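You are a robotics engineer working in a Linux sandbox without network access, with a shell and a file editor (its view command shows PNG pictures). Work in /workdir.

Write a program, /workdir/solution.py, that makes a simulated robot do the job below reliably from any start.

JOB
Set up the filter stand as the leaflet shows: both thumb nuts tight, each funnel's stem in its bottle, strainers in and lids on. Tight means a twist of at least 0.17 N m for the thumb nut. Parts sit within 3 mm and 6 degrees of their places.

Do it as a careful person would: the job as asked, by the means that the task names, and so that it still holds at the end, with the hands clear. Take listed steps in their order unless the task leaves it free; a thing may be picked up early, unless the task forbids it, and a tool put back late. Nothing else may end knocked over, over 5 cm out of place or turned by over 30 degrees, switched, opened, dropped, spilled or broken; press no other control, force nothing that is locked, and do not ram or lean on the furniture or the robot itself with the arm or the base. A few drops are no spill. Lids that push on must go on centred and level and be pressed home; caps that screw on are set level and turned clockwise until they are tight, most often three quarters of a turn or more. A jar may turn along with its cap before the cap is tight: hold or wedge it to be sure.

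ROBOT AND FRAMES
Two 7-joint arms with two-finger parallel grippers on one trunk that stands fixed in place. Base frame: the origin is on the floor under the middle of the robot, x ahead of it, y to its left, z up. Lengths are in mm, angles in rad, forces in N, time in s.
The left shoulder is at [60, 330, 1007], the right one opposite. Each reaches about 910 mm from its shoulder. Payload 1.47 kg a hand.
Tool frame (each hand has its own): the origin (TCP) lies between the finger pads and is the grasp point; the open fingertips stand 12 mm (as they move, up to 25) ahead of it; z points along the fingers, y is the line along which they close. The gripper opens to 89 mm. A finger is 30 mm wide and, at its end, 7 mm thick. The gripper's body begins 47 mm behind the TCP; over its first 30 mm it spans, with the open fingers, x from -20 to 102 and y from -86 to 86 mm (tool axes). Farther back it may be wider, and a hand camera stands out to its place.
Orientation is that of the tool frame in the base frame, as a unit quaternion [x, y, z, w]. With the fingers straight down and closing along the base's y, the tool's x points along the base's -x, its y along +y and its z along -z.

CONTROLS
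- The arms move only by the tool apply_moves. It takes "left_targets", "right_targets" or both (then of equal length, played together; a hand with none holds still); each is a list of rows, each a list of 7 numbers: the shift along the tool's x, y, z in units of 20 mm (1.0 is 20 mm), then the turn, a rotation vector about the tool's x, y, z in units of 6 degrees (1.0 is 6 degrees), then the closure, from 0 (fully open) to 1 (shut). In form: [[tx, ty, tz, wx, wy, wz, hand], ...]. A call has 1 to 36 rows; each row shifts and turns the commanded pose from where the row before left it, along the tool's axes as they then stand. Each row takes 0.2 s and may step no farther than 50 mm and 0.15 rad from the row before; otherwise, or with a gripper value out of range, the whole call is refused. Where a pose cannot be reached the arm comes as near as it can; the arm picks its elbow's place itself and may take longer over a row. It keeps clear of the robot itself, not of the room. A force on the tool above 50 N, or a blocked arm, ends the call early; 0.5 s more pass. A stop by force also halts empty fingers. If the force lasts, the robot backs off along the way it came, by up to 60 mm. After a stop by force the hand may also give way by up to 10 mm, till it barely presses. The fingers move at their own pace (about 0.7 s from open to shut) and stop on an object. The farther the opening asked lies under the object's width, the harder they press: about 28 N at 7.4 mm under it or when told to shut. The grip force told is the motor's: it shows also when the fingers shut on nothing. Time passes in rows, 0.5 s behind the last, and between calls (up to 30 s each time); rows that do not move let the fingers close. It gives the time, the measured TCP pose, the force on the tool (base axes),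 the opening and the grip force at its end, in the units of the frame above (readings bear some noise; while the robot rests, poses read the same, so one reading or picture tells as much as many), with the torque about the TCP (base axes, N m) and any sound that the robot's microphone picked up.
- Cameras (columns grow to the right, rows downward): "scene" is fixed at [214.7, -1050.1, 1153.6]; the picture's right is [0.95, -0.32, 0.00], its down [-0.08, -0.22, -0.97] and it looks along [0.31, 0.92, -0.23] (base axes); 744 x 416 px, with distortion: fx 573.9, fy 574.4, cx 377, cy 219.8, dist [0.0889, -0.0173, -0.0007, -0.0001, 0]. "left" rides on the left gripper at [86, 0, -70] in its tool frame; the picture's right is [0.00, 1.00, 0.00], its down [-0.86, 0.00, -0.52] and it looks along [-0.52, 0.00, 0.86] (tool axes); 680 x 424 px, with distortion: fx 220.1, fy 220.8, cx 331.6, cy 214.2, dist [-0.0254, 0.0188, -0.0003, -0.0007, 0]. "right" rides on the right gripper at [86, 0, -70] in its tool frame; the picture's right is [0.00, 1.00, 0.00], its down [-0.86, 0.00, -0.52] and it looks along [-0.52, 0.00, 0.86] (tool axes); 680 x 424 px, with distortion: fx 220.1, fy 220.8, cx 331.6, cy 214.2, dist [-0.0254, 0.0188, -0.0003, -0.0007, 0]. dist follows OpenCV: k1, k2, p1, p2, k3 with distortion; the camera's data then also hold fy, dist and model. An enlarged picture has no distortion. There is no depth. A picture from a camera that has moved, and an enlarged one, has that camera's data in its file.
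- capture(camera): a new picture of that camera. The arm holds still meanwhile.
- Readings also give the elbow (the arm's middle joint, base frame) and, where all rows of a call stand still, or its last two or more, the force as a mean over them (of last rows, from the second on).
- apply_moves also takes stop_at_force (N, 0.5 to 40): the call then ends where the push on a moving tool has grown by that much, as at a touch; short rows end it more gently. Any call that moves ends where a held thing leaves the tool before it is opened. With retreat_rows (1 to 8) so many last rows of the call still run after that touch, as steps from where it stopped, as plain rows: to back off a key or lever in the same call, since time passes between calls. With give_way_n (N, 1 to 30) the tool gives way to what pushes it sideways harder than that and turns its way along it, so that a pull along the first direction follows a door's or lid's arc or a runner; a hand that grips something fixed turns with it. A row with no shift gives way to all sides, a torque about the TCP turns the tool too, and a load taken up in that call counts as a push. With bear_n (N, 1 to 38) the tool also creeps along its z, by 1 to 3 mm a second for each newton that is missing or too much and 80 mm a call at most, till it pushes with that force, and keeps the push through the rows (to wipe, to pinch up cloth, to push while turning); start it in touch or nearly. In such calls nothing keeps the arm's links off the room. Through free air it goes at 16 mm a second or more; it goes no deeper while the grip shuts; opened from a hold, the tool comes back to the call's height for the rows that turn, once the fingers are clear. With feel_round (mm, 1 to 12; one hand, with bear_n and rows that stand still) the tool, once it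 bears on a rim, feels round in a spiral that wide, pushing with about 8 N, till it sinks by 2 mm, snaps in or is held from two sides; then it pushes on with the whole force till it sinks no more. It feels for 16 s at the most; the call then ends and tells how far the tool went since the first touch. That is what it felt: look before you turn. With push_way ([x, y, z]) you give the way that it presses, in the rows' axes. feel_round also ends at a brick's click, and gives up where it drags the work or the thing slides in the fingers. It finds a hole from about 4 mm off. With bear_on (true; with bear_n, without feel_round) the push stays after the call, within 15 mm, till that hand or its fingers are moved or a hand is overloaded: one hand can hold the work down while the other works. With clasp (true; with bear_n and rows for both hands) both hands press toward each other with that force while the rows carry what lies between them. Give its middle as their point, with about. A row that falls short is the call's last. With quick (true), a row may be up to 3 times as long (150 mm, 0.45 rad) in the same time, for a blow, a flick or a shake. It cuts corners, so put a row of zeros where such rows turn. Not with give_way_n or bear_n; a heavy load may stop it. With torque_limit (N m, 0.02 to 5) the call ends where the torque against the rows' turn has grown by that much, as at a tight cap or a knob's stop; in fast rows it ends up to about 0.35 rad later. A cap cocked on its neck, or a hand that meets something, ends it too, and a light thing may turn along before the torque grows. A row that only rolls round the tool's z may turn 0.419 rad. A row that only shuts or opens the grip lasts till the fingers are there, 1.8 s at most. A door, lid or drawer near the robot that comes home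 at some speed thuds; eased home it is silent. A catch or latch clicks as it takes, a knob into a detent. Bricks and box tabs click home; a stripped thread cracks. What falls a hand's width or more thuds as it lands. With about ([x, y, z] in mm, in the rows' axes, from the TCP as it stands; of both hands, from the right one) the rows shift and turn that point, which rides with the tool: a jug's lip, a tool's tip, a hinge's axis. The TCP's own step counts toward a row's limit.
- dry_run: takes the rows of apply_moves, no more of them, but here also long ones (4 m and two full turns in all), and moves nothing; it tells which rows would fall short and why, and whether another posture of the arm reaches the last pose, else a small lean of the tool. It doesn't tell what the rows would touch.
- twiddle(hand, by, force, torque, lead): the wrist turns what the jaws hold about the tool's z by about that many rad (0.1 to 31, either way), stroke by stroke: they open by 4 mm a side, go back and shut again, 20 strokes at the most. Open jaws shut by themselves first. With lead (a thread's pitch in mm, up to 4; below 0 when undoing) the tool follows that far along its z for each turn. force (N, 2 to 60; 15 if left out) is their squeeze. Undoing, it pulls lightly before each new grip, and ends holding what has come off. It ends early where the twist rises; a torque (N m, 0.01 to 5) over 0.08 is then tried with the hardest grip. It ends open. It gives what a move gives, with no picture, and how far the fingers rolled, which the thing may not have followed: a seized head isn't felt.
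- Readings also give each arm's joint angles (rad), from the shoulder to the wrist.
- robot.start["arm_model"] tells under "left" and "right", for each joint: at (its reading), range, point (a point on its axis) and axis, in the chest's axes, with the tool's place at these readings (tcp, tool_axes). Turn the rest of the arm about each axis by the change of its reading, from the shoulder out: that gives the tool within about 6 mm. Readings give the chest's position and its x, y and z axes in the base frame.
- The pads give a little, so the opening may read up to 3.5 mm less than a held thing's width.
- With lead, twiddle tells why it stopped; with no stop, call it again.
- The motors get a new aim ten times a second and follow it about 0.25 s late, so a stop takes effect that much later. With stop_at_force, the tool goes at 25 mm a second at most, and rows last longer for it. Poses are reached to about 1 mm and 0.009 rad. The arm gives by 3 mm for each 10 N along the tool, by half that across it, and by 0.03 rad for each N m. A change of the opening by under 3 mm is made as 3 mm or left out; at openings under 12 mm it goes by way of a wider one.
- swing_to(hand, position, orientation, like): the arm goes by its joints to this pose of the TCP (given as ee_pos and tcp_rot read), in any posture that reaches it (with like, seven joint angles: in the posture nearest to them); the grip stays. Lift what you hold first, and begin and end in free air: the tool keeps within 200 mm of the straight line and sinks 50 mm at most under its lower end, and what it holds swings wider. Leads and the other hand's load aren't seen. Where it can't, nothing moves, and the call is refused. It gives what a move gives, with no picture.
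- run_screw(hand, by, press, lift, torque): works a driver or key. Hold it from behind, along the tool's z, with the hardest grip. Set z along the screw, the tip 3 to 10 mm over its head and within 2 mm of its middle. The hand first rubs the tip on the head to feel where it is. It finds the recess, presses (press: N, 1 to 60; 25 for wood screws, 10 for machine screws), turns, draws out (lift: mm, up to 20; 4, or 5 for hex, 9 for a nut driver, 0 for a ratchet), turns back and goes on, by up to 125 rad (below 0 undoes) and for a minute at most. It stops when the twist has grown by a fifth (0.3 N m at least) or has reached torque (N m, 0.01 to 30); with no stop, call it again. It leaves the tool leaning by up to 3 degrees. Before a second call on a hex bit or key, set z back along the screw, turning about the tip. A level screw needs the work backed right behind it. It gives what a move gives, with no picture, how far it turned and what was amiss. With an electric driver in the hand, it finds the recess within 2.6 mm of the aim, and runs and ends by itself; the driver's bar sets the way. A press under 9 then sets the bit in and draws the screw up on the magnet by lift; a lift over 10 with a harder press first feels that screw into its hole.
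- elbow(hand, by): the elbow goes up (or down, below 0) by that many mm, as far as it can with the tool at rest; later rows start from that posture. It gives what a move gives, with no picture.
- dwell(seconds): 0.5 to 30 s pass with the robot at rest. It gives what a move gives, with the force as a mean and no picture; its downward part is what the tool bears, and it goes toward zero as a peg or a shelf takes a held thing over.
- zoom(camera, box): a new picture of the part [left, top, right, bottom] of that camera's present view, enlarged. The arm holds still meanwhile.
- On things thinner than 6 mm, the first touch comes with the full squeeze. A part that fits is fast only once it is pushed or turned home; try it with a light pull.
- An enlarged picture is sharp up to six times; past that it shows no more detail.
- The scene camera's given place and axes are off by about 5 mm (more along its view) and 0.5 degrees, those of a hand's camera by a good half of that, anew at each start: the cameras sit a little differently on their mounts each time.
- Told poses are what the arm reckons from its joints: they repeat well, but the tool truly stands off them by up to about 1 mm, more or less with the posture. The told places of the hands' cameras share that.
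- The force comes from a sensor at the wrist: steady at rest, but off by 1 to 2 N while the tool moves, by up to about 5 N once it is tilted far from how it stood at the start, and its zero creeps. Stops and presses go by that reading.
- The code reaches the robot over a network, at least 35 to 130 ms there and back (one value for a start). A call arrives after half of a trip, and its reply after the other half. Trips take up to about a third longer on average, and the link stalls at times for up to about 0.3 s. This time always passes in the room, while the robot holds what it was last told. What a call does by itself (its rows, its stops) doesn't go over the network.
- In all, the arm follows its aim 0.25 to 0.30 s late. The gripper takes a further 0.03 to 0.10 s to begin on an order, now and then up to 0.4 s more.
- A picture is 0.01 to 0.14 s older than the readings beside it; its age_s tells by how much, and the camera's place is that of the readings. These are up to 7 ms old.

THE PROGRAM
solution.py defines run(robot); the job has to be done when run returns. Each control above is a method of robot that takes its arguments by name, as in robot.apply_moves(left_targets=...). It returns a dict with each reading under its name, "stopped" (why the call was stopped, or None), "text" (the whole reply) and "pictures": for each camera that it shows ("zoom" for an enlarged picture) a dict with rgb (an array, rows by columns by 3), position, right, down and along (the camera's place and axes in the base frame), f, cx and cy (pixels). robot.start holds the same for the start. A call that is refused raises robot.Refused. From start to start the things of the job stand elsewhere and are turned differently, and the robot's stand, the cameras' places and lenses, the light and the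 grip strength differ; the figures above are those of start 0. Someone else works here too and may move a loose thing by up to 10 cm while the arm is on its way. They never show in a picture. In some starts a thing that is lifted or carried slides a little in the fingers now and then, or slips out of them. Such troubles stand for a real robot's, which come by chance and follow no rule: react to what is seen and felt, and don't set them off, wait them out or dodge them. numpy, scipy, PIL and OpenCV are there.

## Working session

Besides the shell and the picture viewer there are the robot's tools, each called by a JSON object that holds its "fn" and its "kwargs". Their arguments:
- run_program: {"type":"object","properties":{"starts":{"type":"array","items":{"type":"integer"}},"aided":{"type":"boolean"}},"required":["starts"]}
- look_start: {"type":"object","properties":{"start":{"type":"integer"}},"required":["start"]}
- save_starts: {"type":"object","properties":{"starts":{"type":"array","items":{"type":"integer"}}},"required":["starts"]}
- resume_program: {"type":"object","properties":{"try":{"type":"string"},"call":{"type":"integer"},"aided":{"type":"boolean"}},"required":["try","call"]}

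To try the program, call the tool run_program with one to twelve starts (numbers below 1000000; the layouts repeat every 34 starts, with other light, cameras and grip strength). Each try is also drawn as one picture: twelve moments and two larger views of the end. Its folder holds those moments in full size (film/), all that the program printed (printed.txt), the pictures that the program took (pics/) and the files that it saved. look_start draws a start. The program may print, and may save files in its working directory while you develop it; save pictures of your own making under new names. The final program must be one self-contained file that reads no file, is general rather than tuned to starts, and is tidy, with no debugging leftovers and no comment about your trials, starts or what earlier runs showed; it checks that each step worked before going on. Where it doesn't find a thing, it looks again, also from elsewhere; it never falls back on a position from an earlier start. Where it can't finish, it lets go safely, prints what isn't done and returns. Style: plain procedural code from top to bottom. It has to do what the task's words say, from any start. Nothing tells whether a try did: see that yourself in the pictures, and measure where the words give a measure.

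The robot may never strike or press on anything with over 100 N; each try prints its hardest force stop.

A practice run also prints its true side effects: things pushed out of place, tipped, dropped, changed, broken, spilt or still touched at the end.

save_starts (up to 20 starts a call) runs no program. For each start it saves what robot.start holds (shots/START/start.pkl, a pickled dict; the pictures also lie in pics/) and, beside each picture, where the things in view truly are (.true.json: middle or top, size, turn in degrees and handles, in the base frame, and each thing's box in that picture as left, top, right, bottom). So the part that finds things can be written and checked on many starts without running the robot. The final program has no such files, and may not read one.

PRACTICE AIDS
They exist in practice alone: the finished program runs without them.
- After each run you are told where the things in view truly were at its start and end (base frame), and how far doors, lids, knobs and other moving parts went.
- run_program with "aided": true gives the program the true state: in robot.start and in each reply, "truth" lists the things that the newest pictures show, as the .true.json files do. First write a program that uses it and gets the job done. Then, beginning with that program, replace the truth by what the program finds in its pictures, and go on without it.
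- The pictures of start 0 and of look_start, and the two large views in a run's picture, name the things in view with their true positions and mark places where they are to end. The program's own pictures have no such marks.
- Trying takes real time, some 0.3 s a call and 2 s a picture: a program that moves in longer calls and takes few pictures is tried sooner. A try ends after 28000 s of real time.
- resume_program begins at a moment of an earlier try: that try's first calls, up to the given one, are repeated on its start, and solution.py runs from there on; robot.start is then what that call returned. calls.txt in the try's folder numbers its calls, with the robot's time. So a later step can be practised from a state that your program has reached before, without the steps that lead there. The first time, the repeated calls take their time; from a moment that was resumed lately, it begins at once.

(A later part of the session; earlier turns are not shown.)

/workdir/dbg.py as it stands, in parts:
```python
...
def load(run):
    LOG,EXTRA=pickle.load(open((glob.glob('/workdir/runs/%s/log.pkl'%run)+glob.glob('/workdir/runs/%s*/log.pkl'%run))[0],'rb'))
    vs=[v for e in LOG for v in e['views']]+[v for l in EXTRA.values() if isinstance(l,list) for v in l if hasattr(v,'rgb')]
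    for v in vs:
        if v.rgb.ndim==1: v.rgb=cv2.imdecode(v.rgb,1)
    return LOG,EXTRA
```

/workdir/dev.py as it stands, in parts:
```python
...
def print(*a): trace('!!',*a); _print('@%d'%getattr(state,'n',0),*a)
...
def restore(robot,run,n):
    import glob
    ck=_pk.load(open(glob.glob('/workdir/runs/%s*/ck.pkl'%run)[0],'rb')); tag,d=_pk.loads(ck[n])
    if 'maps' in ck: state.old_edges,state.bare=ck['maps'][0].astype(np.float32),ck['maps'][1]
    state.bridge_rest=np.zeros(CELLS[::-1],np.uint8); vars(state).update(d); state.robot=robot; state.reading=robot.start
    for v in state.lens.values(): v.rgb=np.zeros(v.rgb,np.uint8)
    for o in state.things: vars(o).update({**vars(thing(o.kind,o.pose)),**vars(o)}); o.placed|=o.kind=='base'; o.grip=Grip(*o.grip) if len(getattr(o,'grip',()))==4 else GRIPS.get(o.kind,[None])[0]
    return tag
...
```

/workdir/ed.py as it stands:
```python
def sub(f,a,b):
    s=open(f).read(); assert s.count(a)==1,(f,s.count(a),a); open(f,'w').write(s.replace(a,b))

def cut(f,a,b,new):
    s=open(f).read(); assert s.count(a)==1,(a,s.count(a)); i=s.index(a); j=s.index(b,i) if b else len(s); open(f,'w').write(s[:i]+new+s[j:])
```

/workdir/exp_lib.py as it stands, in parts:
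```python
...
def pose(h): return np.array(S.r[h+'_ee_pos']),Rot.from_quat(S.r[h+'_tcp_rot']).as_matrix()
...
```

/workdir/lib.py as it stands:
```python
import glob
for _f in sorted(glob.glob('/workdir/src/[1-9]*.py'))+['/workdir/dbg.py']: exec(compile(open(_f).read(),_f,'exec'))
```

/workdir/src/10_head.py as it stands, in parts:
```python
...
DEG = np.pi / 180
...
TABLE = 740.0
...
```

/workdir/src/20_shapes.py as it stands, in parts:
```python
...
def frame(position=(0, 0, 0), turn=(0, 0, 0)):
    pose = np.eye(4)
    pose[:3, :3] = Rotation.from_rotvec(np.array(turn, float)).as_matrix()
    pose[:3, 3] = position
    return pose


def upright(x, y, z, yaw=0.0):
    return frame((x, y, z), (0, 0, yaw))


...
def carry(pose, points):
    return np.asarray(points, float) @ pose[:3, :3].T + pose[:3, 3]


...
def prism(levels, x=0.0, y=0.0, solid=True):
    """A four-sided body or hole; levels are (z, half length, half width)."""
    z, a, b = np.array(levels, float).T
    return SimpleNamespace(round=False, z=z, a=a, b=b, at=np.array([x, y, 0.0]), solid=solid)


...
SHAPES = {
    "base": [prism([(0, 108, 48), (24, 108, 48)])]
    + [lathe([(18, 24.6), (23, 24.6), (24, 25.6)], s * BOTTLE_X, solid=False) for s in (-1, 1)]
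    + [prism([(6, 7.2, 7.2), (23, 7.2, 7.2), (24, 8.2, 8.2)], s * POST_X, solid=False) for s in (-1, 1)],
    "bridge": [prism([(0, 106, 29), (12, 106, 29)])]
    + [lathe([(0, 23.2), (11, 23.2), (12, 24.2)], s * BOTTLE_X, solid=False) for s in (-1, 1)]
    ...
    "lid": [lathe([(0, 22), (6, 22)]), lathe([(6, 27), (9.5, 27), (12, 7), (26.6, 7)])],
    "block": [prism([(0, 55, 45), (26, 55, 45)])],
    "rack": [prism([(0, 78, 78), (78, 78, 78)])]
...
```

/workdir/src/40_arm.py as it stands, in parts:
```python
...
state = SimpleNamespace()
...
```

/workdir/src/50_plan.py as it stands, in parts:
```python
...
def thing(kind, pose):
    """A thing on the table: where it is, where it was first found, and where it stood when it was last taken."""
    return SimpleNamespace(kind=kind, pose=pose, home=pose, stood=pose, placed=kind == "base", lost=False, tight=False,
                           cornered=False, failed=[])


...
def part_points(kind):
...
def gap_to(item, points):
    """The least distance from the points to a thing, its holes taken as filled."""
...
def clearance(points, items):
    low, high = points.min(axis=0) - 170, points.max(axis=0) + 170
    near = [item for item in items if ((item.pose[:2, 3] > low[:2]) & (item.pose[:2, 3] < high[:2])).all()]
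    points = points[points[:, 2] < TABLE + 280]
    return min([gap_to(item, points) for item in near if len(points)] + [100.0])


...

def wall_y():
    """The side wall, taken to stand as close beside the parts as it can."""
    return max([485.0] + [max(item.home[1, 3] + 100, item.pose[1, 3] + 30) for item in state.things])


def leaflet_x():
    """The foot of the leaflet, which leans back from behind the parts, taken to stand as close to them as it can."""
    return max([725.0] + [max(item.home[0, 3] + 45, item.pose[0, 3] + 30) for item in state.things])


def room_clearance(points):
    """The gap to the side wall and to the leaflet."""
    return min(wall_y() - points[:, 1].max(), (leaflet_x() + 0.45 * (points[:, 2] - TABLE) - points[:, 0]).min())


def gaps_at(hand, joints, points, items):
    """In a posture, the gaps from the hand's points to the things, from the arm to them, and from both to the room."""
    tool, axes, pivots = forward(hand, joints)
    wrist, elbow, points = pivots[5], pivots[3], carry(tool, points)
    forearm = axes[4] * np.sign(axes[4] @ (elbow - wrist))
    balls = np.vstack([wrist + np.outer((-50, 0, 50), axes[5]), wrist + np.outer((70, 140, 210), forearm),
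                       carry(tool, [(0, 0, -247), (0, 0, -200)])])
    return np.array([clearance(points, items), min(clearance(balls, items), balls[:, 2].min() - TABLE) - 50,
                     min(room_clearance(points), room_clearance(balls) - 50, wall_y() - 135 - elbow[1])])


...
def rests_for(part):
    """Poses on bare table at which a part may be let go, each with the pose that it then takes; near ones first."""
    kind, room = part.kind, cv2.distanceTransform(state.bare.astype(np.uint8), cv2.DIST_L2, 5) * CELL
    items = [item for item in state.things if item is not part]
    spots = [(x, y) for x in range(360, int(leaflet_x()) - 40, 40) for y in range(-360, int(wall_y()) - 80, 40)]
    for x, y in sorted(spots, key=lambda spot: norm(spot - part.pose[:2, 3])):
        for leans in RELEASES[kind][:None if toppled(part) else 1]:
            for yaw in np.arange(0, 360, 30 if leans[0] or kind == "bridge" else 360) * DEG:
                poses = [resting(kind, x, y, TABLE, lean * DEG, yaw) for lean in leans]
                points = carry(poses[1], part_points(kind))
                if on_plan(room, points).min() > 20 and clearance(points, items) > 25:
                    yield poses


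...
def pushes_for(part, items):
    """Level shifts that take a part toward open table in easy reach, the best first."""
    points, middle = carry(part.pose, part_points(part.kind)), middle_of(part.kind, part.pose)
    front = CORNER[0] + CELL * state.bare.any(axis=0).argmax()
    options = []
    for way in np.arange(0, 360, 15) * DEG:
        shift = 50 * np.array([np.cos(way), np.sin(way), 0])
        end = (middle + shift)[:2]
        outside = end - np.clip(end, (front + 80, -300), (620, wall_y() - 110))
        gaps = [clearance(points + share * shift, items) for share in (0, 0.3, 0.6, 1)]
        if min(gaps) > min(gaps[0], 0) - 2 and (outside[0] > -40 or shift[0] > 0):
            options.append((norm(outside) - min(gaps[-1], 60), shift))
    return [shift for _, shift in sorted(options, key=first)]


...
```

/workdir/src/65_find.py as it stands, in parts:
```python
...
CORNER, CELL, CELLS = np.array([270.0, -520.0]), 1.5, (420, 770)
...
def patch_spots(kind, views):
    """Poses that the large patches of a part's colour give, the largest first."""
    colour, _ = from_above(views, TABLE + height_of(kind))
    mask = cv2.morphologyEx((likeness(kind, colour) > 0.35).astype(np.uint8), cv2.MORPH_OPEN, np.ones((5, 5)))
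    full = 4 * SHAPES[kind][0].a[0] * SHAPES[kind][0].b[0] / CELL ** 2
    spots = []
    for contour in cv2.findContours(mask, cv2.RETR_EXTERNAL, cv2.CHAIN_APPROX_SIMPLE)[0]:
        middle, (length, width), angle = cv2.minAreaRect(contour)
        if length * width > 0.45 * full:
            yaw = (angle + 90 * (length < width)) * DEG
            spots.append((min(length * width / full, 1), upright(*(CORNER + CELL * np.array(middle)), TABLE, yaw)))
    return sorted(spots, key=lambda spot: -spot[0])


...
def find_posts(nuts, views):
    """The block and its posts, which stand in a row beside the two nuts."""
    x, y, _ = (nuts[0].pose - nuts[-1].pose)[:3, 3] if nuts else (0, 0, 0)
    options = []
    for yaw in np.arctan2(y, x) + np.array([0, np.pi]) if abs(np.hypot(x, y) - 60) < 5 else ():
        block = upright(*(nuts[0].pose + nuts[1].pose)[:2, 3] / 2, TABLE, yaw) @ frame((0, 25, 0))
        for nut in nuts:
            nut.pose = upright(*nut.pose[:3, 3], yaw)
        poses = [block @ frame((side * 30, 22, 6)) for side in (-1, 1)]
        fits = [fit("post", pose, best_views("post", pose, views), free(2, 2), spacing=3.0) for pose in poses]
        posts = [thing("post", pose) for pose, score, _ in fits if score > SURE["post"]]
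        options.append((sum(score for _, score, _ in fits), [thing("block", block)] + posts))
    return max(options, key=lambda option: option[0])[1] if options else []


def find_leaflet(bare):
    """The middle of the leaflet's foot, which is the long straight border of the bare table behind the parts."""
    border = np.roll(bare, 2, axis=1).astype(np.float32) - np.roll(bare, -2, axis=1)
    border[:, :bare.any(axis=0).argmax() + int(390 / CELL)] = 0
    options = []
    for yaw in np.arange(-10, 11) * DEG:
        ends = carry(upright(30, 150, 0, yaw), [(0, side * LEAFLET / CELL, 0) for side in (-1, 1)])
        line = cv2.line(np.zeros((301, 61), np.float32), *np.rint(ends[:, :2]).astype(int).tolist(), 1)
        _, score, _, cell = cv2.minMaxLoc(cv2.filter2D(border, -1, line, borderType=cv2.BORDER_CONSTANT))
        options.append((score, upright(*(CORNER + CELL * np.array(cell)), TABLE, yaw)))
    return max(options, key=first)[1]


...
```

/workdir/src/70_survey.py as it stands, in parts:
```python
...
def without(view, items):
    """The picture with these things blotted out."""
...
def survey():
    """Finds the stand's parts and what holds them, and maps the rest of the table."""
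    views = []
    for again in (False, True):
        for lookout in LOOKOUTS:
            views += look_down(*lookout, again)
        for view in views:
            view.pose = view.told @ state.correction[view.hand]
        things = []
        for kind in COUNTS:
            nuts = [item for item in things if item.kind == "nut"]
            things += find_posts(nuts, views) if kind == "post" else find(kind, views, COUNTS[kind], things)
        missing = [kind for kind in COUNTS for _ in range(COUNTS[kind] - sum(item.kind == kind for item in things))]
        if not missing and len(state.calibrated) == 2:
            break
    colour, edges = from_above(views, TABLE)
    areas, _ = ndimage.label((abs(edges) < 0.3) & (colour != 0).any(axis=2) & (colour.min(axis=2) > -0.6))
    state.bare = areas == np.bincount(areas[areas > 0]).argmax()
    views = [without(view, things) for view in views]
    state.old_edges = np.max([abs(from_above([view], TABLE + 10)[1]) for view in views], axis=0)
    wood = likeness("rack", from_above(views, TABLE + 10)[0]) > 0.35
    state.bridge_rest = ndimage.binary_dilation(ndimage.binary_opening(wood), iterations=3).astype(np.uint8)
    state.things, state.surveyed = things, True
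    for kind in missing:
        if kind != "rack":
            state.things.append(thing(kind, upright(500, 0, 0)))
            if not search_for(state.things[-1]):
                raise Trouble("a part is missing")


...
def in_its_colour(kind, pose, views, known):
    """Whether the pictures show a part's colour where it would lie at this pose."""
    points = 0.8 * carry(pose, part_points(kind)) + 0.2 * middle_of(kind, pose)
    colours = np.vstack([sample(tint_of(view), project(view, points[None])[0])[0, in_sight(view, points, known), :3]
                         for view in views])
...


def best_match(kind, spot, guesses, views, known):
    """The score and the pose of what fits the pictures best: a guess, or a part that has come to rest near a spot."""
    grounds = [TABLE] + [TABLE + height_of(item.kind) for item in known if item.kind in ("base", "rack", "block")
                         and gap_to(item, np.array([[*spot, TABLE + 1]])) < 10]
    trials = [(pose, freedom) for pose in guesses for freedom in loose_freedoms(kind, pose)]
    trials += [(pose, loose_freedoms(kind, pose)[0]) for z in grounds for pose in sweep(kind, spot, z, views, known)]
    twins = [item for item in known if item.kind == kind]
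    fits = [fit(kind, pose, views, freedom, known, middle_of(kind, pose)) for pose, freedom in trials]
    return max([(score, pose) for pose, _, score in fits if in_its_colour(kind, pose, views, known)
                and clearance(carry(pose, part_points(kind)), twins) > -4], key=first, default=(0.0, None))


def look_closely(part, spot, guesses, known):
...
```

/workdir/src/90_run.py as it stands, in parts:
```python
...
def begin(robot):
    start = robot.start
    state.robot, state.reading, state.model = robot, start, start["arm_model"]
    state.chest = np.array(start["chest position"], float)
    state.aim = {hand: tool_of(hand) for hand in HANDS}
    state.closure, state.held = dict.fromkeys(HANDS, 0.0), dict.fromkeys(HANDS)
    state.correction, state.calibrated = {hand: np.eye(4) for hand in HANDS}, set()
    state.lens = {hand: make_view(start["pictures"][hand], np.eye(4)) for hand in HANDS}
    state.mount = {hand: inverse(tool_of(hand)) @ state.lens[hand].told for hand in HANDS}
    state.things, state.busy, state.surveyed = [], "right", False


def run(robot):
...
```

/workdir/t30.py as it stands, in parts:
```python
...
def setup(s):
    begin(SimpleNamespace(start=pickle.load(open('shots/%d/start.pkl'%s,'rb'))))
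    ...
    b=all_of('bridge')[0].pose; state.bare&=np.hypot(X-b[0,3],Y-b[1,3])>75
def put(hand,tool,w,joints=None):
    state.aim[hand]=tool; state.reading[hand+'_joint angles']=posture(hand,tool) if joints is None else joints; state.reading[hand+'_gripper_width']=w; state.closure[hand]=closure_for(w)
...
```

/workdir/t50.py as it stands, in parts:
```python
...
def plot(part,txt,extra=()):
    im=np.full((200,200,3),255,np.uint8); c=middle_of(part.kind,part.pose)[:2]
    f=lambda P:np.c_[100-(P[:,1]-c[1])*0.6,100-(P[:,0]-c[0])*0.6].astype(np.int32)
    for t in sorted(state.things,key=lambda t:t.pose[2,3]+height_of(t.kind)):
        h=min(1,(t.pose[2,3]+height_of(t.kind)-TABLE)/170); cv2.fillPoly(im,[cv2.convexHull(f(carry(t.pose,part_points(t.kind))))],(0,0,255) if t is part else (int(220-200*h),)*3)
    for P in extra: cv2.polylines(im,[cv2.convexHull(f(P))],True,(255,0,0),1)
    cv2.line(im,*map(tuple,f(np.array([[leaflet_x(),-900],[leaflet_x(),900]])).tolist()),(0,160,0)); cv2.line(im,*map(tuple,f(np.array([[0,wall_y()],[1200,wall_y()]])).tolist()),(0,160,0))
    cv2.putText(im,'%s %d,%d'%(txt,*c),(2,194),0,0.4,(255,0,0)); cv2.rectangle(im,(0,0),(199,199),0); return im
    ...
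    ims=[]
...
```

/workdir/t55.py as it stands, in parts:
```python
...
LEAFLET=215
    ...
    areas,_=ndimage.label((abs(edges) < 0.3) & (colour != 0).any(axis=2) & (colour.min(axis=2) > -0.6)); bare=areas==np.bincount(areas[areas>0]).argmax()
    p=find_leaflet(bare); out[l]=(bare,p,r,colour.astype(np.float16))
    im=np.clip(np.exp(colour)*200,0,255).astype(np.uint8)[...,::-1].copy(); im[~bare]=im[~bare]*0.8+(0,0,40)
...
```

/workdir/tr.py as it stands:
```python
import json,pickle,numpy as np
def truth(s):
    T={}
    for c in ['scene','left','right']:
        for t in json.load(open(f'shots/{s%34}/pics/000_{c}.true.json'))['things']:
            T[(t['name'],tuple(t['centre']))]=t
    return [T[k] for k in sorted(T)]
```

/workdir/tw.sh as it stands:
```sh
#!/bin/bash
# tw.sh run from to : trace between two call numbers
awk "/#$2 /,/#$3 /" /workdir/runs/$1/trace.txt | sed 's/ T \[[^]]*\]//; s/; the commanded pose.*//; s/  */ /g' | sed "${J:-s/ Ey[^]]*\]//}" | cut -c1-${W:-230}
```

View /workdir/v/a.png

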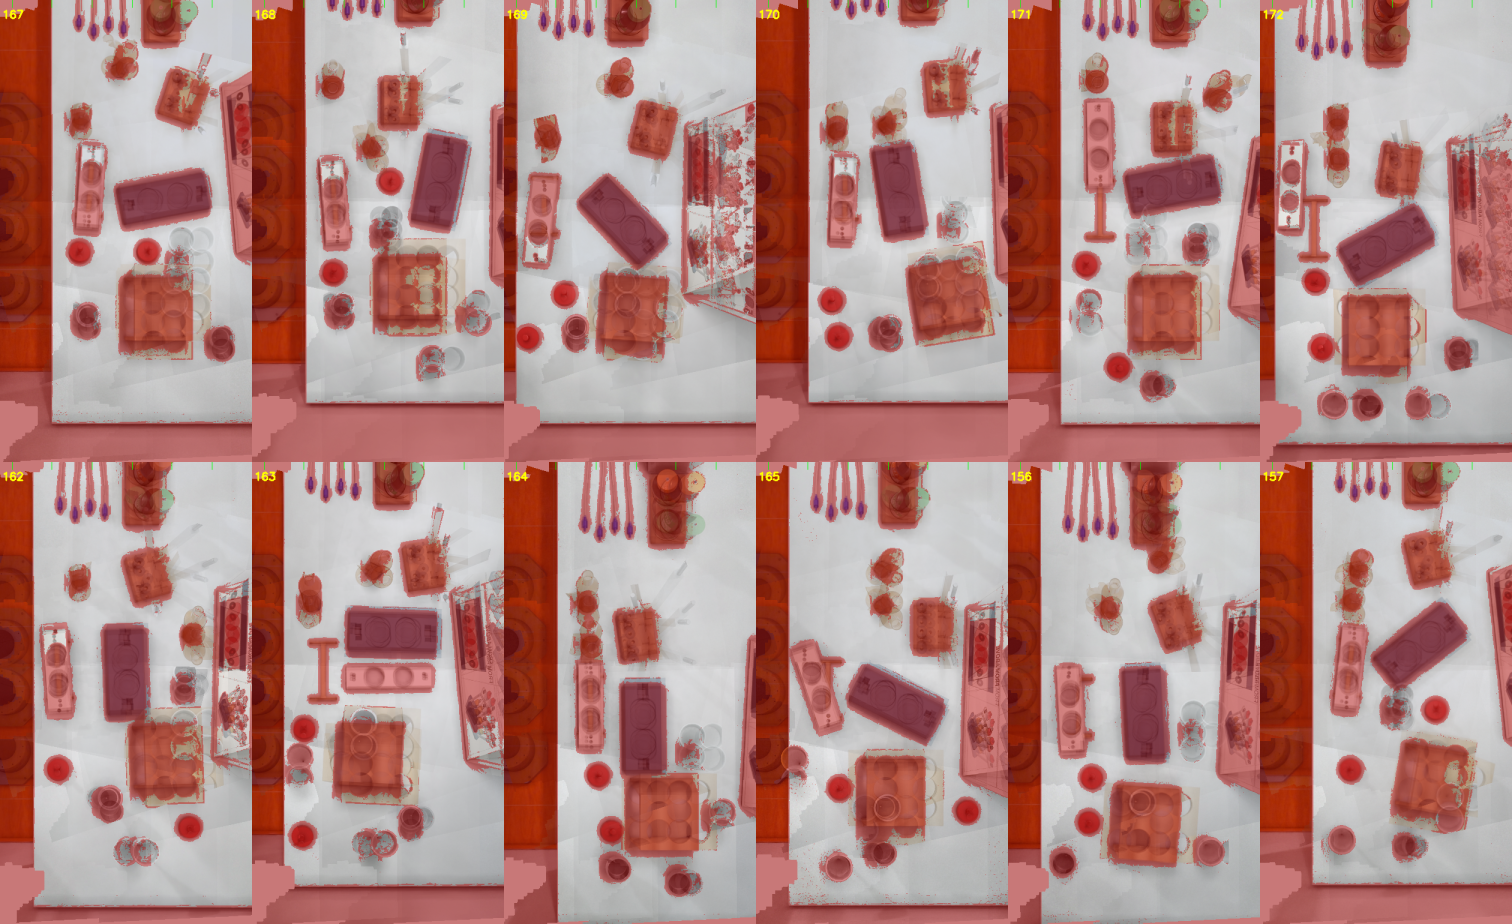

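```bash
cd /workdir; python3 - <<'E'
from ed import *
sub('src/20_shapes.py','''    "block": [''','''    "leaflet": [prism([(0, 140, 215), (270, 0, 215)], 140)],
    "block": [''')
sub('src/65_find.py','''    """The middle of the leaflet's foot, which is the long straight border of the bare table behind the parts."""''','''    """The leaflet, whose foot is the long straight border of the bare table behind the parts."""''')
sub('src/65_find.py','''[(0, side * LEAFLET / CELL, 0) for side in (-1, 1)])''','''np.outer((-1, 1), (0, SHAPES["leaflet"][0].b[0] / CELL, 0)))''')
sub('src/65_find.py','''TABLE, yaw)))
    return max(options, key=first)[1]''','''TABLE, yaw)))
    return thing("leaflet", max(options, key=first)[1])''')
s=open('src/50_plan.py').read(); a=s.index('def leaflet_x'); b=s.index('def gaps_at')
s=s[:a]+'''def room_clearance(points):
    """The gap to the side wall and to the leaflet, with 15 mm in hand."""
    return min(wall_y() - points[:, 1].max(), gap_to(state.leaflet, points) - 15)


'''+s[b:]
open('src/50_plan.py','w').write(s)
sub('src/50_plan.py','range(360, int(leaflet_x()) - 40, 40)','range(360, int(state.leaflet.pose[0, 3]) - 60, 40)')
sub('src/70_survey.py','''    views = [without(view, things) for view in views]
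''','''    state.leaflet = find_leaflet(state.bare)
    views = [without(view, things) for view in views]
''')
sub('src/70_survey.py','''    twins = [item for item in known if item.kind == kind]
''','''    twins = [item for item in known if item.kind == kind]
''')
sub('src/70_survey.py','''    return max([(score, pose) for pose, _, score in fits if in_its_colour(kind, pose, views, known)
                and clearance(carry(pose, part_points(kind)), twins) > -4], key=first, default=(0.0, None))
''','''    return max([(score, pose) for pose, _, score in fits if in_its_colour(kind, pose, views, known)
                and clearance(points := carry(pose, part_points(kind)), twins) > -4
                and gap_to(state.leaflet, points) > -8], key=first, default=(0.0, None))
''')
sub('src/90_run.py','''    state.things, state.busy, state.surveyed = [], "right", False
''','''    state.things, state.busy, state.surveyed = [], "right", False
    state.leaflet = thing("leaflet", upright(720, 0, TABLE))
''')
sub('t55.py','p=find_leaflet(bare);','p=find_leaflet(bare).pose;')
E
python3 t55.py
```

```text
34
```

View /workdir/v/a.png

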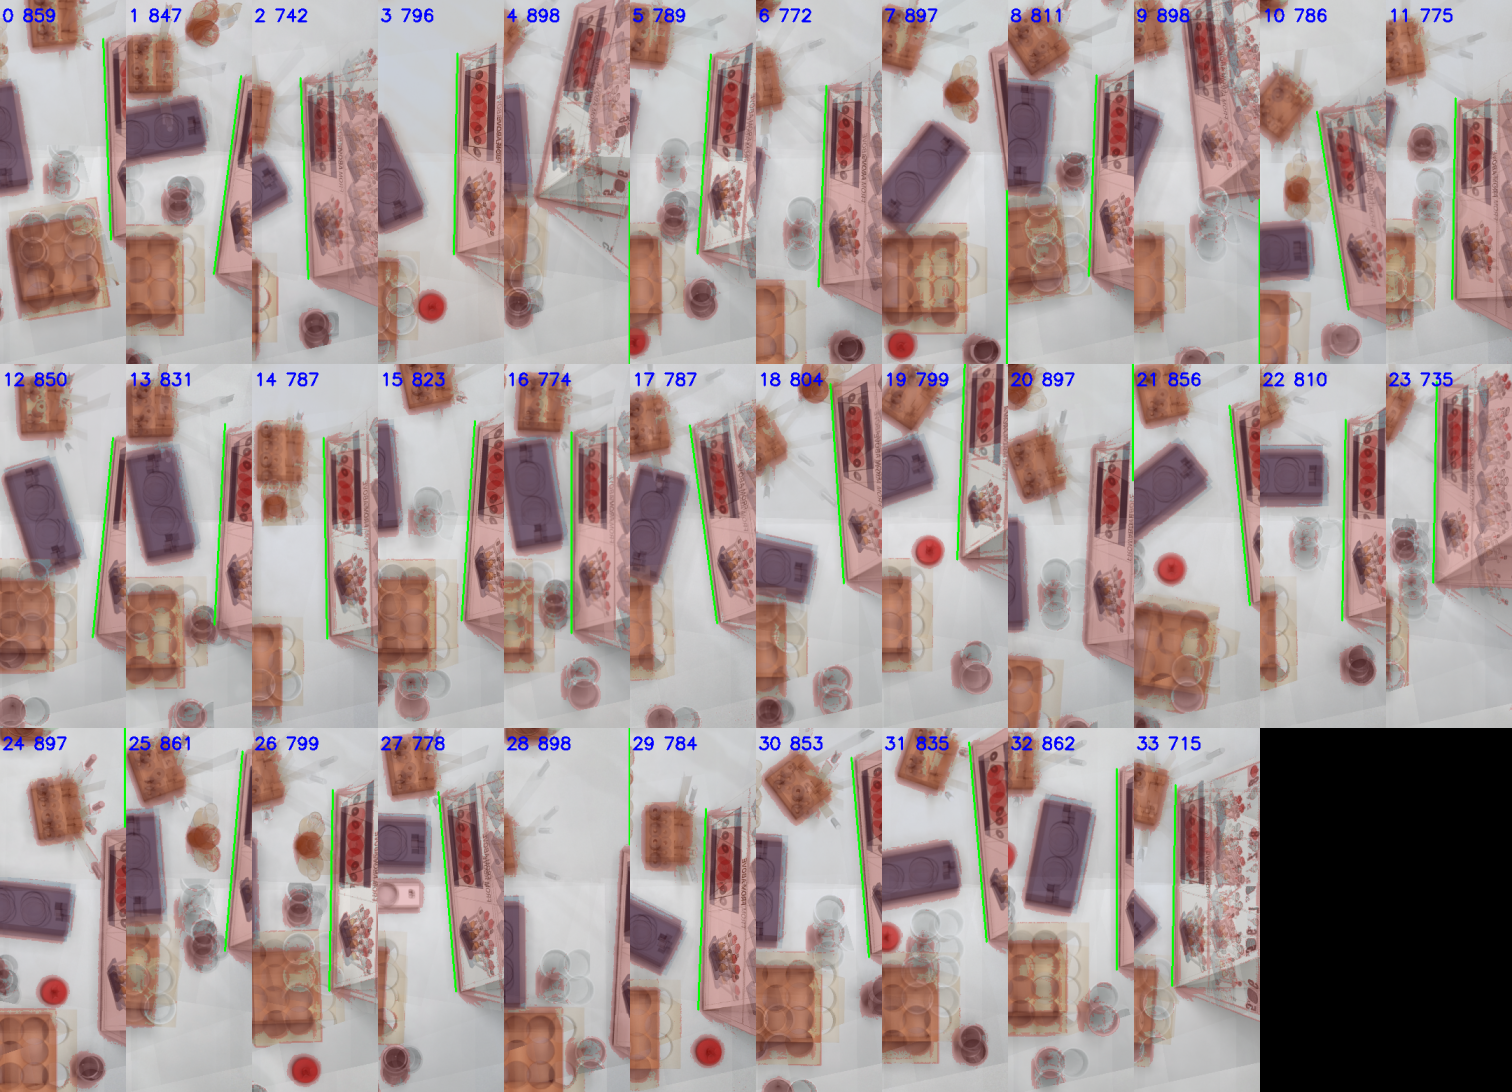

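```bash
cd /workdir; python3 - <<'E'
from ed import *
sub('src/65_find.py','''    border = np.roll(bare, 2, axis=1).astype(np.float32) - np.roll(bare, -2, axis=1)
    border[:, :bare.any(axis=0).argmax() + int(390 / CELL)] = 0
''','''    border = ndimage.correlate1d(bare.astype(np.float32), (1, 0, 0, 0, -1), axis=1, mode="nearest")
    border[:, :bare.any(axis=0).argmax() + int(320 / CELL)] = 0
''')
sub('src/65_find.py','np.arange(-10, 11) * DEG','np.arange(-18, 19) * DEG')
sub('src/65_find.py','upright(30, 150, 0, yaw)','upright(50, 150, 0, yaw)')
sub('src/65_find.py','(301, 61)','(301, 101)')
E
python3 t55.py
```

```text
34
```

View /workdir/v/a.png

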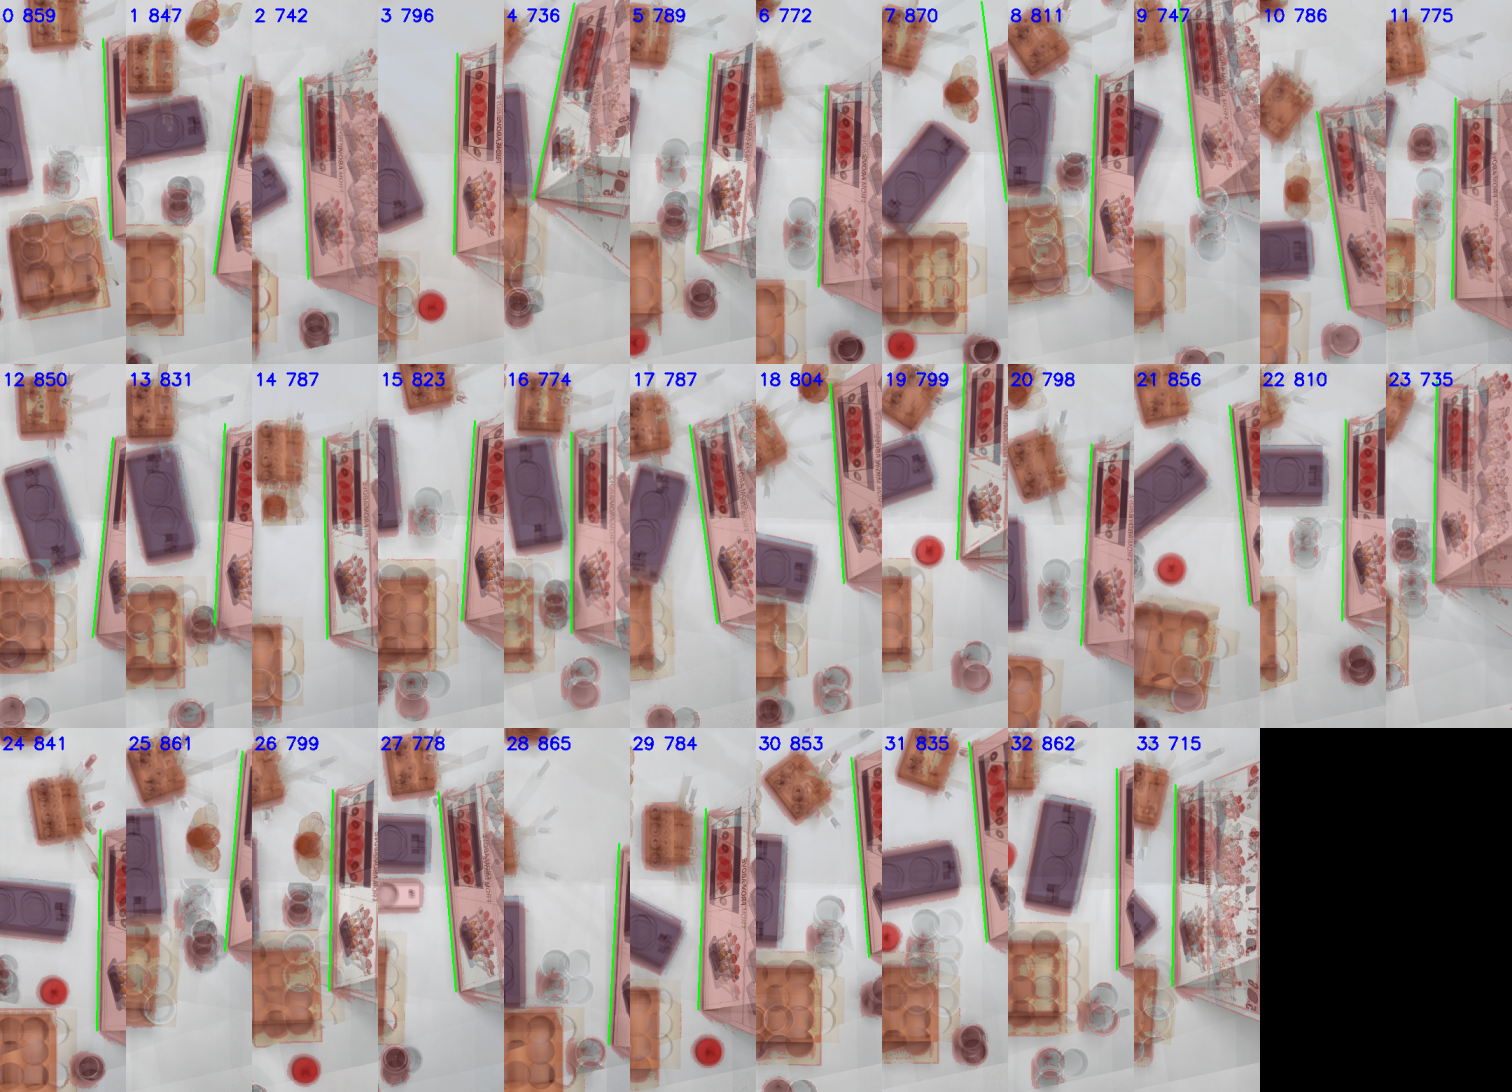

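```bash
cd /workdir; python3 - <<'E'
from ed import *
sub('src/70_survey.py','gap_to(state.leaflet, points) > -8]','gap_to(state.leaflet, points) > -14]')
sub('t30.py',"def put(hand","    state.bare,p=LEAF[s%34][:2]; state.leaflet=thing('leaflet',p)\nLEAF=pickle.load(open('leaf.pkl','rb'))\ndef put(hand")
sub('t50.py',"np.array([[leaflet_x(),-900],[leaflet_x(),900]])","carry(state.leaflet.pose,[(0,-215,0),(0,215,0)])")
sub('dev.py',"state.bridge_rest=np.zeros(CELLS[::-1],np.uint8); vars","state.bridge_rest=np.zeros(CELLS[::-1],np.uint8); state.leaflet=find_leaflet(state.bare); vars")
E
cat o1.txt > /dev/null; timeout 570 python3 t30.py "range(0,34,2)" > o1.txt 2>&1 & timeout 570 python3 t30.py "range(1,34,2)" > o2.txt 2>&1; wait; cat o1.txt o2.txt | cut -c1-170
```

```text
0 bo:r0-- bo:r0-- post:FAIL po:r8-1 br:r0-- nu:r16-1 nu:r011 funnel:FAIL fu:l40p-2- st:l82- st:l16-- li:r8p1-- li:l16p-11 16s
2 bo:r0-1 bo:r03- post:FAIL po:r32-- br:l0p11- nu:r24p1-1 nu:l24p111 fu:l0-2 fu:l011 st:l0-- st:l0-1 li:l0-1 li:l011 17s
4 bottle:FAIL bottle:FAIL post:FAIL po:r0-1 br:r0/-40-- nut:FAIL nu:r24-- fu:l16p-1- fu:r0p111 st:l24p-1- st:l242- li:r16p1-- li:r8-- 16s
6 bo:r0-- bo:r0-1 po:r0-- po:r24-- br:l0p11- nu:r0p1-1 nu:r2411 funnel:FAIL fu:l0p11- st:l0-1 st:l24-2 li:l0-1 li:l011 16s
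8 bo:r0-1 bo:r32-2 po:r0-1 po:r161- br:r81- nu:r32-- nu:r16-- fu:l32p112 fu:l321- strainer:FAIL st:l1611 li:r8p11- li:l8p12- 13s
10 bottle:FAIL bo:l0p-11 post:FAIL post:FAIL br:l0-- nu:l32-- nu:r48p1-- fu:l8p-1- fu:l40-- st:l01- st:l0-- li:l0-1 li:l011 16s
12 bo:r40-3 bo:r8-2 po:r32-- po:r8-- br:r8/-401- nu:r4811 nu:r81- fu:r40-3 fu:l40p121 st:l2431 st:l2413 li:l24-- li:r24p11- 14s
14 bottle:FAIL bo:l0p-1- post:FAIL post:FAIL br:l0-1 nut:FAIL nut:FAIL fu:l0-- fu:l011 st:l0-- st:l011 li:l0-1 li:l011 17s
16 bottle:FAIL bottle:FAIL post:FAIL po:r8-1 bridge:FAIL nut:FAIL nu:r32-- fu:r322- fu:l32p-2- strainer:FAIL st:r24p11- li:l24p121 li:r8p112 11s
18 bottle:FAIL bo:r0-1 po:l32p11- po:r0p1-- br:l0p-1- nu:l24-- nu:r0p1-- fu:l8p-1- fu:l16-- st:l81- st:l011 li:l811 li:l011 17s
20 bo:l0p-1- bo:r8p1-3 post:FAIL po:r0-- br:l0p11- nut:FAIL nu:r0p1-- funnel:FAIL fu:l8p-2- st:l0-1 st:l011 li:l011 li:l011 17s
22 bo:r2411 bo:r81- post:FAIL po:r0-- br:r0-1 nu:r40-- nu:r0-- funnel:FAIL fu:r8-- st:r8-- st:l40p-23 li:r8p1-1 li:l16p-11 14s
24 bo:l24p-1- bo:r8p1-- post:FAIL po:r24-- br:l8p-1- nu:r48p1-- nu:r021 fu:l16p11- fu:l811 st:l16-1 st:l40-- lid:FAIL li:l0-1 13s
26 bottle:FAIL bo:r0-1 po:r8-- po:r0-- br:r0-- nu:r8-1 nu:r01- funnel:FAIL fu:l0p-21 strainer:FAIL st:l011 li:l011 li:l0-- 15s
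28 bo:l0p-1- bo:l0-- po:l16-1 po:r8p1-1 br:l0p11- nu:l011 nu:l011 fu:l16-- fu:l48-- st:l0-- st:l0-1 li:l01- li:l0-- 17s
30 bo:r0-- bo:r0-1 post:FAIL po:r1611 br:l0p11- nut:FAIL nu:r24p1-1 funnel:FAIL fu:l8p12- st:l8-1 st:l48-- li:l8-1 li:l011 14s
32 bo:l40p-11 bo:l242- po:r24p1-2 po:r24-- br:l40/-20p-13 nu:r24p2-- nu:r32-- fu:l48p13- fu:l32-- st:r16p21- st:r24-- li:r16-- li:r24-- 16s
route time 0.1297503185272217 0.8926458358764648
1 bo:r40-2 bo:r0-- po:r4832 po:r02- br:r8-- nu:r32-- nu:r01- fu:r24-- fu:r8-1 strainer:FAIL st:l16p12- li:r16p12- li:l16p111 16s
3 bo:l0p-1- bo:r0p1-1 po:l16p111 po:r0p1-1 br:l0p11- nu:l1612 nu:r0p1-1 fu:l8p11- fu:l8-- st:l8-1 st:l811 li:l8-- li:l813 16s
5 bo:r0-1 bo:r0-1 po:r0-- po:r011 br:l0p11- nu:r0p1-1 nu:r011 funnel:FAIL fu:l0p111 strainer:FAIL st:l16-- li:l811 li:l0-2 14s
7 bottle:FAIL bo:l8p-1- po:r24p1-3 po:r16-- br:l16p11- nu:r40p112 nu:r32-- fu:l24p111 fu:l1611 st:l24-1 st:l24-- li:l2412 li:l81- 14s
9 bo:r01- bo:r0-- post:FAIL post:FAIL br:l0p-1- nut:FAIL nut:FAIL fu:l48-- fu:l8-1 st:l811 st:l011 li:l811 li:l011 13s
11 bo:r0-1 bo:r0-1 po:r021 po:r0-1 br:l0p11- nu:r0p1-1 nu:r0-- funnel:FAIL fu:l24p-1- strainer:FAIL st:l0-1 li:r0p1-- li:l0p-11 15s
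13 bo:l24p-1- bo:r24p2-- po:r32-- po:r01- br:r16/-20-- nu:r40-- nu:r02- fu:r24-1 fu:l32p12- st:l242- strainer:FAIL li:r16p11- li:l24p113 15s
15 bo:r0-- bo:r0-- po:r24-1 po:r81- br:r0-- nu:r0-- nu:r0-1 funnel:FAIL fu:l24p-2- st:l8-- st:l16-- li:r0p1-- li:r16-- 16s
17 bottle:FAIL bo:r241- post:FAIL po:r161- br:l8/-40p11- nut:FAIL nu:r24p1-- fu:l24p-21 fu:l811 st:r24p1-- st:l8p111 li:r16p11- li:l8p-11 17s
19 bo:r0-1 bo:l0p-1- po:r40p1-- post:FAIL br:r02- nu:r2411 nut:FAIL fu:l24p-2- fu:l811 st:r0p1-- st:r0-- lid:FAIL li:l8p-11 16s
21 bo:l24p-1- bo:r0p1-- po:r161- po:r0-- br:l16p11- nu:r24p1-1 nu:r0-- fu:l32p12- fu:l1611 st:r16p11- st:l16p-2- li:l24-- li:r16p1-- 16s
23 bo:l0p-1- bo:r0p1-1 po:r162- post:FAIL br:r0-- nu:l40p-21 nut:FAIL funnel:FAIL fu:l0-- strainer:FAIL st:l0-1 li:r0p12- li:l0p111 16s
25 bottle:FAIL bo:r0-- po:r162- po:r0-- br:r0-- nu:r16-1 nu:r01- funnel:FAIL fu:l24p-1- strainer:FAIL st:r0p11- li:r8-- li:l16p111 14s
27 bottle:FAIL bo:r01- post:FAIL po:r01- br:r16/-40-- nut:FAIL nu:r0-2 fu:r0-1 fu:l16p-21 st:r24p1-- st:l8p12- li:r0p11- li:l8p111 14s
29 bo:l24p-11 bo:r0p1-1 post:FAIL post:FAIL br:l0p11- nut:FAIL nut:FAIL fu:l011 fu:l011 st:l0-1 st:l0-1 li:l0-1 li:l16-1 15s
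31 bo:l32p-11 bo:r0p1-1 post:FAIL post:FAIL br:r16-- nut:FAIL nut:FAIL fu:l32p11- fu:l16-- st:l24-- st:l1611 li:r16p11- li:r81- 14s
33 bo:r32-1 bo:r0-1 post:FAIL post:FAIL br:l0p11- nut:FAIL nut:FAIL fu:l40-- fu:l0-2 st:l241- st:l0-1 li:l011 li:r8p111 17s
route time 0.10890639787432792 0.7590043544769287
```

```bash
cd /workdir; python3 - <<'E'
from ed import *
sub('src/20_shapes.py','(270, 0, 215)], 140)]','(270, 0, 215)])]')
sub('src/65_find.py','''    options = []
    for yaw in np.arange(-18, 19) * DEG:''','''    tent, options = SHAPES["leaflet"][0], []
    for yaw in np.arange(-18, 19) * DEG:''')
sub('src/65_find.py','''np.outer((-1, 1), (0, SHAPES["leaflet"][0].b[0] / CELL, 0)))''','''np.outer((-1, 1), (0, tent.b[0] / CELL, 0)))''')
sub('src/65_find.py','''max(options, key=first)[1])''','''max(options, key=first)[1] @ frame((tent.a[0], 0, 0)))''')
sub('src/50_plan.py','range(360, int(state.leaflet.pose[0, 3]) - 60, 40)','range(360, int(state.leaflet.pose[0, 3]) - 200, 40)')
sub('src/90_run.py','upright(720, 0, TABLE)','upright(860, 0, TABLE)')
sub('t30.py',"thing('leaflet',p)","thing('leaflet',p@frame((140,0,0)))")
sub('t50.py',"[(0,-215,0),(0,215,0)]","[(-140,-215,0),(-140,215,0)]")
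E
timeout 570 python3 t30.py "range(0,34,2)" > o1.txt 2>&1 & timeout 570 python3 t30.py "range(1,34,2)" > o2.txt 2>&1; wait; cat o1.txt o2.txt | grep -c . ; cat o1.txt o2.txt | grep 'FAIL\|!\|rest\|Error'; cat o1.txt o2.txt | grep -o '[a-z][a-z]:[lr][0-9]*' | sed 's/.*[lr]//' | sort -n | uniq -c | tr '\n' ' '; grep '^\(4\|9\|30\|33\|23\) ' o1.txt o2.txt
```

```text
36
    153 0      13 01       1 02       2 03      63 8      29 011      67 16      36 24      16 32      10 40      14 81       1 82       8 161       3 241       1 242       2 321       1 482       9 811       1 813       5 1611       1 1621       2 2412       1 2413       1 2422       1 2431       1 3211 o1.txt:4 bo:r0-1 bo:r01- po:r16-- po:r0-- br:r01- nu:r161- nu:r0-- fu:l8p-1- fu:r0p111 st:r16-- st:l16p13- li:r8p11- li:r8-- 20s
o1.txt:30 bo:r0-- bo:r0-1 po:r16-- po:r1611 br:l0p11- nu:r0p1-- nu:r16-1 fu:l16p111 fu:l81- st:l8-1 st:l40-1 li:l8-1 li:l011 15s
o2.txt:9 bo:r01- bo:r0-- po:r0-- po:r0-- br:l0p-1- nu:r0p1-- nu:r0-- fu:l24p-21 fu:l8-1 st:l811 st:l011 li:l811 li:l011 14s
o2.txt:23 bo:l0p-1- bo:r0p1-1 po:r0-- po:r0-- br:r0-- nu:r0-- nu:r0-1 fu:l0p111 fu:l01- st:l0-- st:l011 li:r0p12- li:l0p111 19s
o2.txt:33 bo:l0p-1- bo:r0p1-1 po:r16-- po:r0-- br:r0-- nu:l16p-11 nu:r0p1-- fu:l0p-2- fu:l0-- st:l0-1 st:l011 li:l011 li:r8p111 20s
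```

```bash
cd /workdir; cat > t56.py <<'E'
exec(open('t30.py').read().split("if __name__")[0])
for s in range(34):
    setup(s); b=state.bare; w=CORNER[1]+CELL*np.flatnonzero(b.mean(axis=1)>0.3)[-1]; f=CORNER[0]+CELL*b.any(axis=0).argmax(); f2=CORNER[0]+CELL*(b.mean(axis=0)>0.2).argmax()
    print(s,'%.0f %.0f (%.0f) f %.0f %.0f'%(w,wall_y(),w-wall_y(),f,f2),end=' | ')
E
python3 t56.py
```

```text
0 484 485 (-2) f 402 402 | 1 538 527 (10) f 402 404 | 2 586 571 (14) f 308 309 | 3 586 571 (14) f 352 352 | 4 484 485 (-2) f 303 304 | 5 538 488 (50) f 352 352 | 6 628 611 (16) f 351 351 | 7 533 503 (30) f 452 452 | 8 485 485 (0) f 404 405 | 9 533 519 (14) f 352 354 | 10 628 634 (-6) f 354 356 | 11 534 526 (8) f 352 354 | 12 488 486 (2) f 406 406 | 13 538 494 (44) f 402 404 | 14 587 556 (31) f 354 354 | 15 486 485 (2) f 404 404 | 16 485 485 (0) f 352 352 | 17 581 516 (65) f 351 352 | 18 536 494 (42) f 354 354 | 19 485 485 (0) f 351 352 | 20 630 562 (68) f 352 352 | 21 533 527 (6) f 402 402 | 22 536 550 (-14) f 352 354 | 23 538 510 (28) f 270 300 | 24 634 638 (-4) f 400 402 | 25 485 485 (0) f 404 404 | 26 590 526 (64) f 354 354 | 27 538 511 (26) f 351 351 | 28 628 610 (18) f 405 405 | 29 586 562 (24) f 352 354 | 30 533 520 (13) f 405 405 | 31 536 485 (51) f 400 400 | 32 485 485 (0) f 404 405 | 33 536 485 (51) f 300 302 | 
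```

```bash
cd /workdir; python3 - <<'E'
from ed import *
s=open('src/50_plan.py').read(); a=s.index('def wall_y'); b=s.index('def room_clearance')
s=(s[:a]+s[b:]).replace('int(wall_y())','int(state.wall)').replace('wall_y()','state.wall')
s=s.replace('''    front = CORNER[0] + CELL * state.bare.any(axis=0).argmax()
''','').replace('(front + 80, -300)','(state.front + 80, -300)')
open('src/50_plan.py','w').write(s)
sub('src/65_find.py','''def find_leaflet(bare):
    """The leaflet, whose foot is the long straight border of the bare table behind the parts."""
''','''def find_borders(bare):
    """From the plan of the bare table: the x of its front edge, the y of the side wall, and the leaflet.

    The leaflet's foot is the long straight border behind the parts.
    """
    front, wall = (bare.mean(axis=0) > 0.2).argmax(), np.flatnonzero(bare.mean(axis=1) > 0.3)[-1]
''')
sub('src/65_find.py','bare.any(axis=0).argmax() + int(320 / CELL)','front + int(320 / CELL)')
sub('src/65_find.py','''    return thing("leaflet", max(options, key=first)[1] @ frame((tent.a[0], 0, 0)))''','''    leaflet = thing("leaflet", max(options, key=first)[1] @ frame((tent.a[0], 0, 0)))
    return *(CORNER + CELL * np.array([front, wall - 3])), leaflet''')
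sub('src/70_survey.py','state.leaflet = find_leaflet(state.bare)','state.front, state.wall, state.leaflet = find_borders(state.bare)')
sub('src/90_run.py','state.leaflet = thing("leaflet", upright(860, 0, TABLE))','state.wall, state.leaflet = 485.0, thing("leaflet", upright(860, 0, TABLE))')
sub('dev.py','state.leaflet=find_leaflet(state.bare);','state.front,state.wall,state.leaflet=find_borders(state.bare);')
sub('t30.py',"state.bare,p=LEAF[s%34][:2]; state.leaflet=thing('leaflet',p@frame((140,0,0)))","state.bare=LEAF[s%34][0]; state.front,state.wall,state.leaflet=find_borders(state.bare)")
s=open('t50.py').read().replace('wall_y()','state.wall'); open('t50.py','w').write(s)
E
grep -n "wall" src/*.py | cut -c1-170; timeout 570 python3 t30.py "range(0,34,2)" > o1.txt 2>&1 & timeout 570 python3 t30.py "range(1,34,2)" > o2.txt 2>&1; wait; cat o1.txt o2.txt | grep -c . ; cat o1.txt o2.txt | grep 'FAIL\|!\|rest\|Error'; cat o1.txt o2.txt | grep  'l4[08]\|r4[08]'
```

```text
src/40_arm.py:94:    """The wanted joint angles at a pose: the elbow up, and the left one off the side wall."""
src/50_plan.py:81:    """The gap to the side wall and to the leaflet, with 15 mm in hand."""
src/50_plan.py:82:    return min(state.wall - points[:, 1].max(), gap_to(state.leaflet, points) - 15)
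src/50_plan.py:93:                     min(room_clearance(points), room_clearance(balls) - 50, state.wall - 135 - elbow[1])])
src/50_plan.py:298:    spots = [(x, y) for x in range(360, int(state.leaflet.pose[0, 3]) - 200, 40) for y in range(-360, int(state.wall) - 80, 40)]
src/50_plan.py:342:        outside = end - np.clip(end, (state.front + 80, -300), (620, state.wall - 110))
src/65_find.py:168:    """From the plan of the bare table: the x of its front edge, the y of the side wall, and the leaflet.
src/65_find.py:172:    front, wall = (bare.mean(axis=0) > 0.2).argmax(), np.flatnonzero(bare.mean(axis=1) > 0.3)[-1]
src/65_find.py:182:    return *(CORNER + CELL * np.array([front, wall - 3])), leaflet
src/70_survey.py:57:    state.front, state.wall, state.leaflet = find_borders(state.bare)
src/90_run.py:14:    state.wall, state.leaflet = 485.0, thing("leaflet", upright(860, 0, TABLE))
36
4 bo:r0-1 bo:r01- po:r16-- po:r0-- br:r01- nu:r161- nu:r0-- fu:l8p-1- fu:r0p111 st:r16-- st:l16p1!2 li:r8p11- li:r8-- 21s
12 bo:r24-- bo:r8-- po:r32-1 po:r81- br:r8/-40-- nu:r482- nu:r81- fu:r40-2 fu:l40p121 st:l2431 st:l2413 li:l24-- li:r24p11- 15s
24 bo:l8p-1- bo:r8p1-- po:r40-- po:r16-- br:l8p-1- nu:l40-- nu:r0p1-- fu:l16p-1- fu:l0-- st:l1611 st:l24-- li:l16-- li:l011 13s
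30 bo:r0-- bo:r0-1 po:r16-- po:r1611 br:l0p11- nu:r0p1-- nu:r16-1 fu:l16p111 fu:l81- st:l8-1 st:l40-1 li:l8-1 li:l011 15s
32 bo:r8-- bo:r161- po:r161- po:r24-- br:l40p-2- nu:r24p2-- nu:r32-- fu:l40p-23 fu:l321- st:r16p1-- st:r241- li:r16-- li:r24-- 15s
7 bo:r241- bo:l8p-1- po:r24p1-2 po:r16-- br:l16p11- nu:r40p112 nu:r32-- fu:l24p111 fu:l1611 st:l24-1 st:l24-- li:l2412 li:l8-- 13s
13 bo:l16p-1- bo:r8p1-2 po:r32-1 po:r0-- br:r24-1 nu:r40-- nu:r01- fu:r24-- fu:l32p-2- st:l242- st:l24-- li:r16p11- li:l24p113 16s
31 bo:r16-- bo:r0-- po:r321- po:r81- br:r16-- nu:r40-3 nu:r01- fu:l32p-23 fu:l16-- st:l24-- st:l1611 li:r16p11- li:r81- 16s
```

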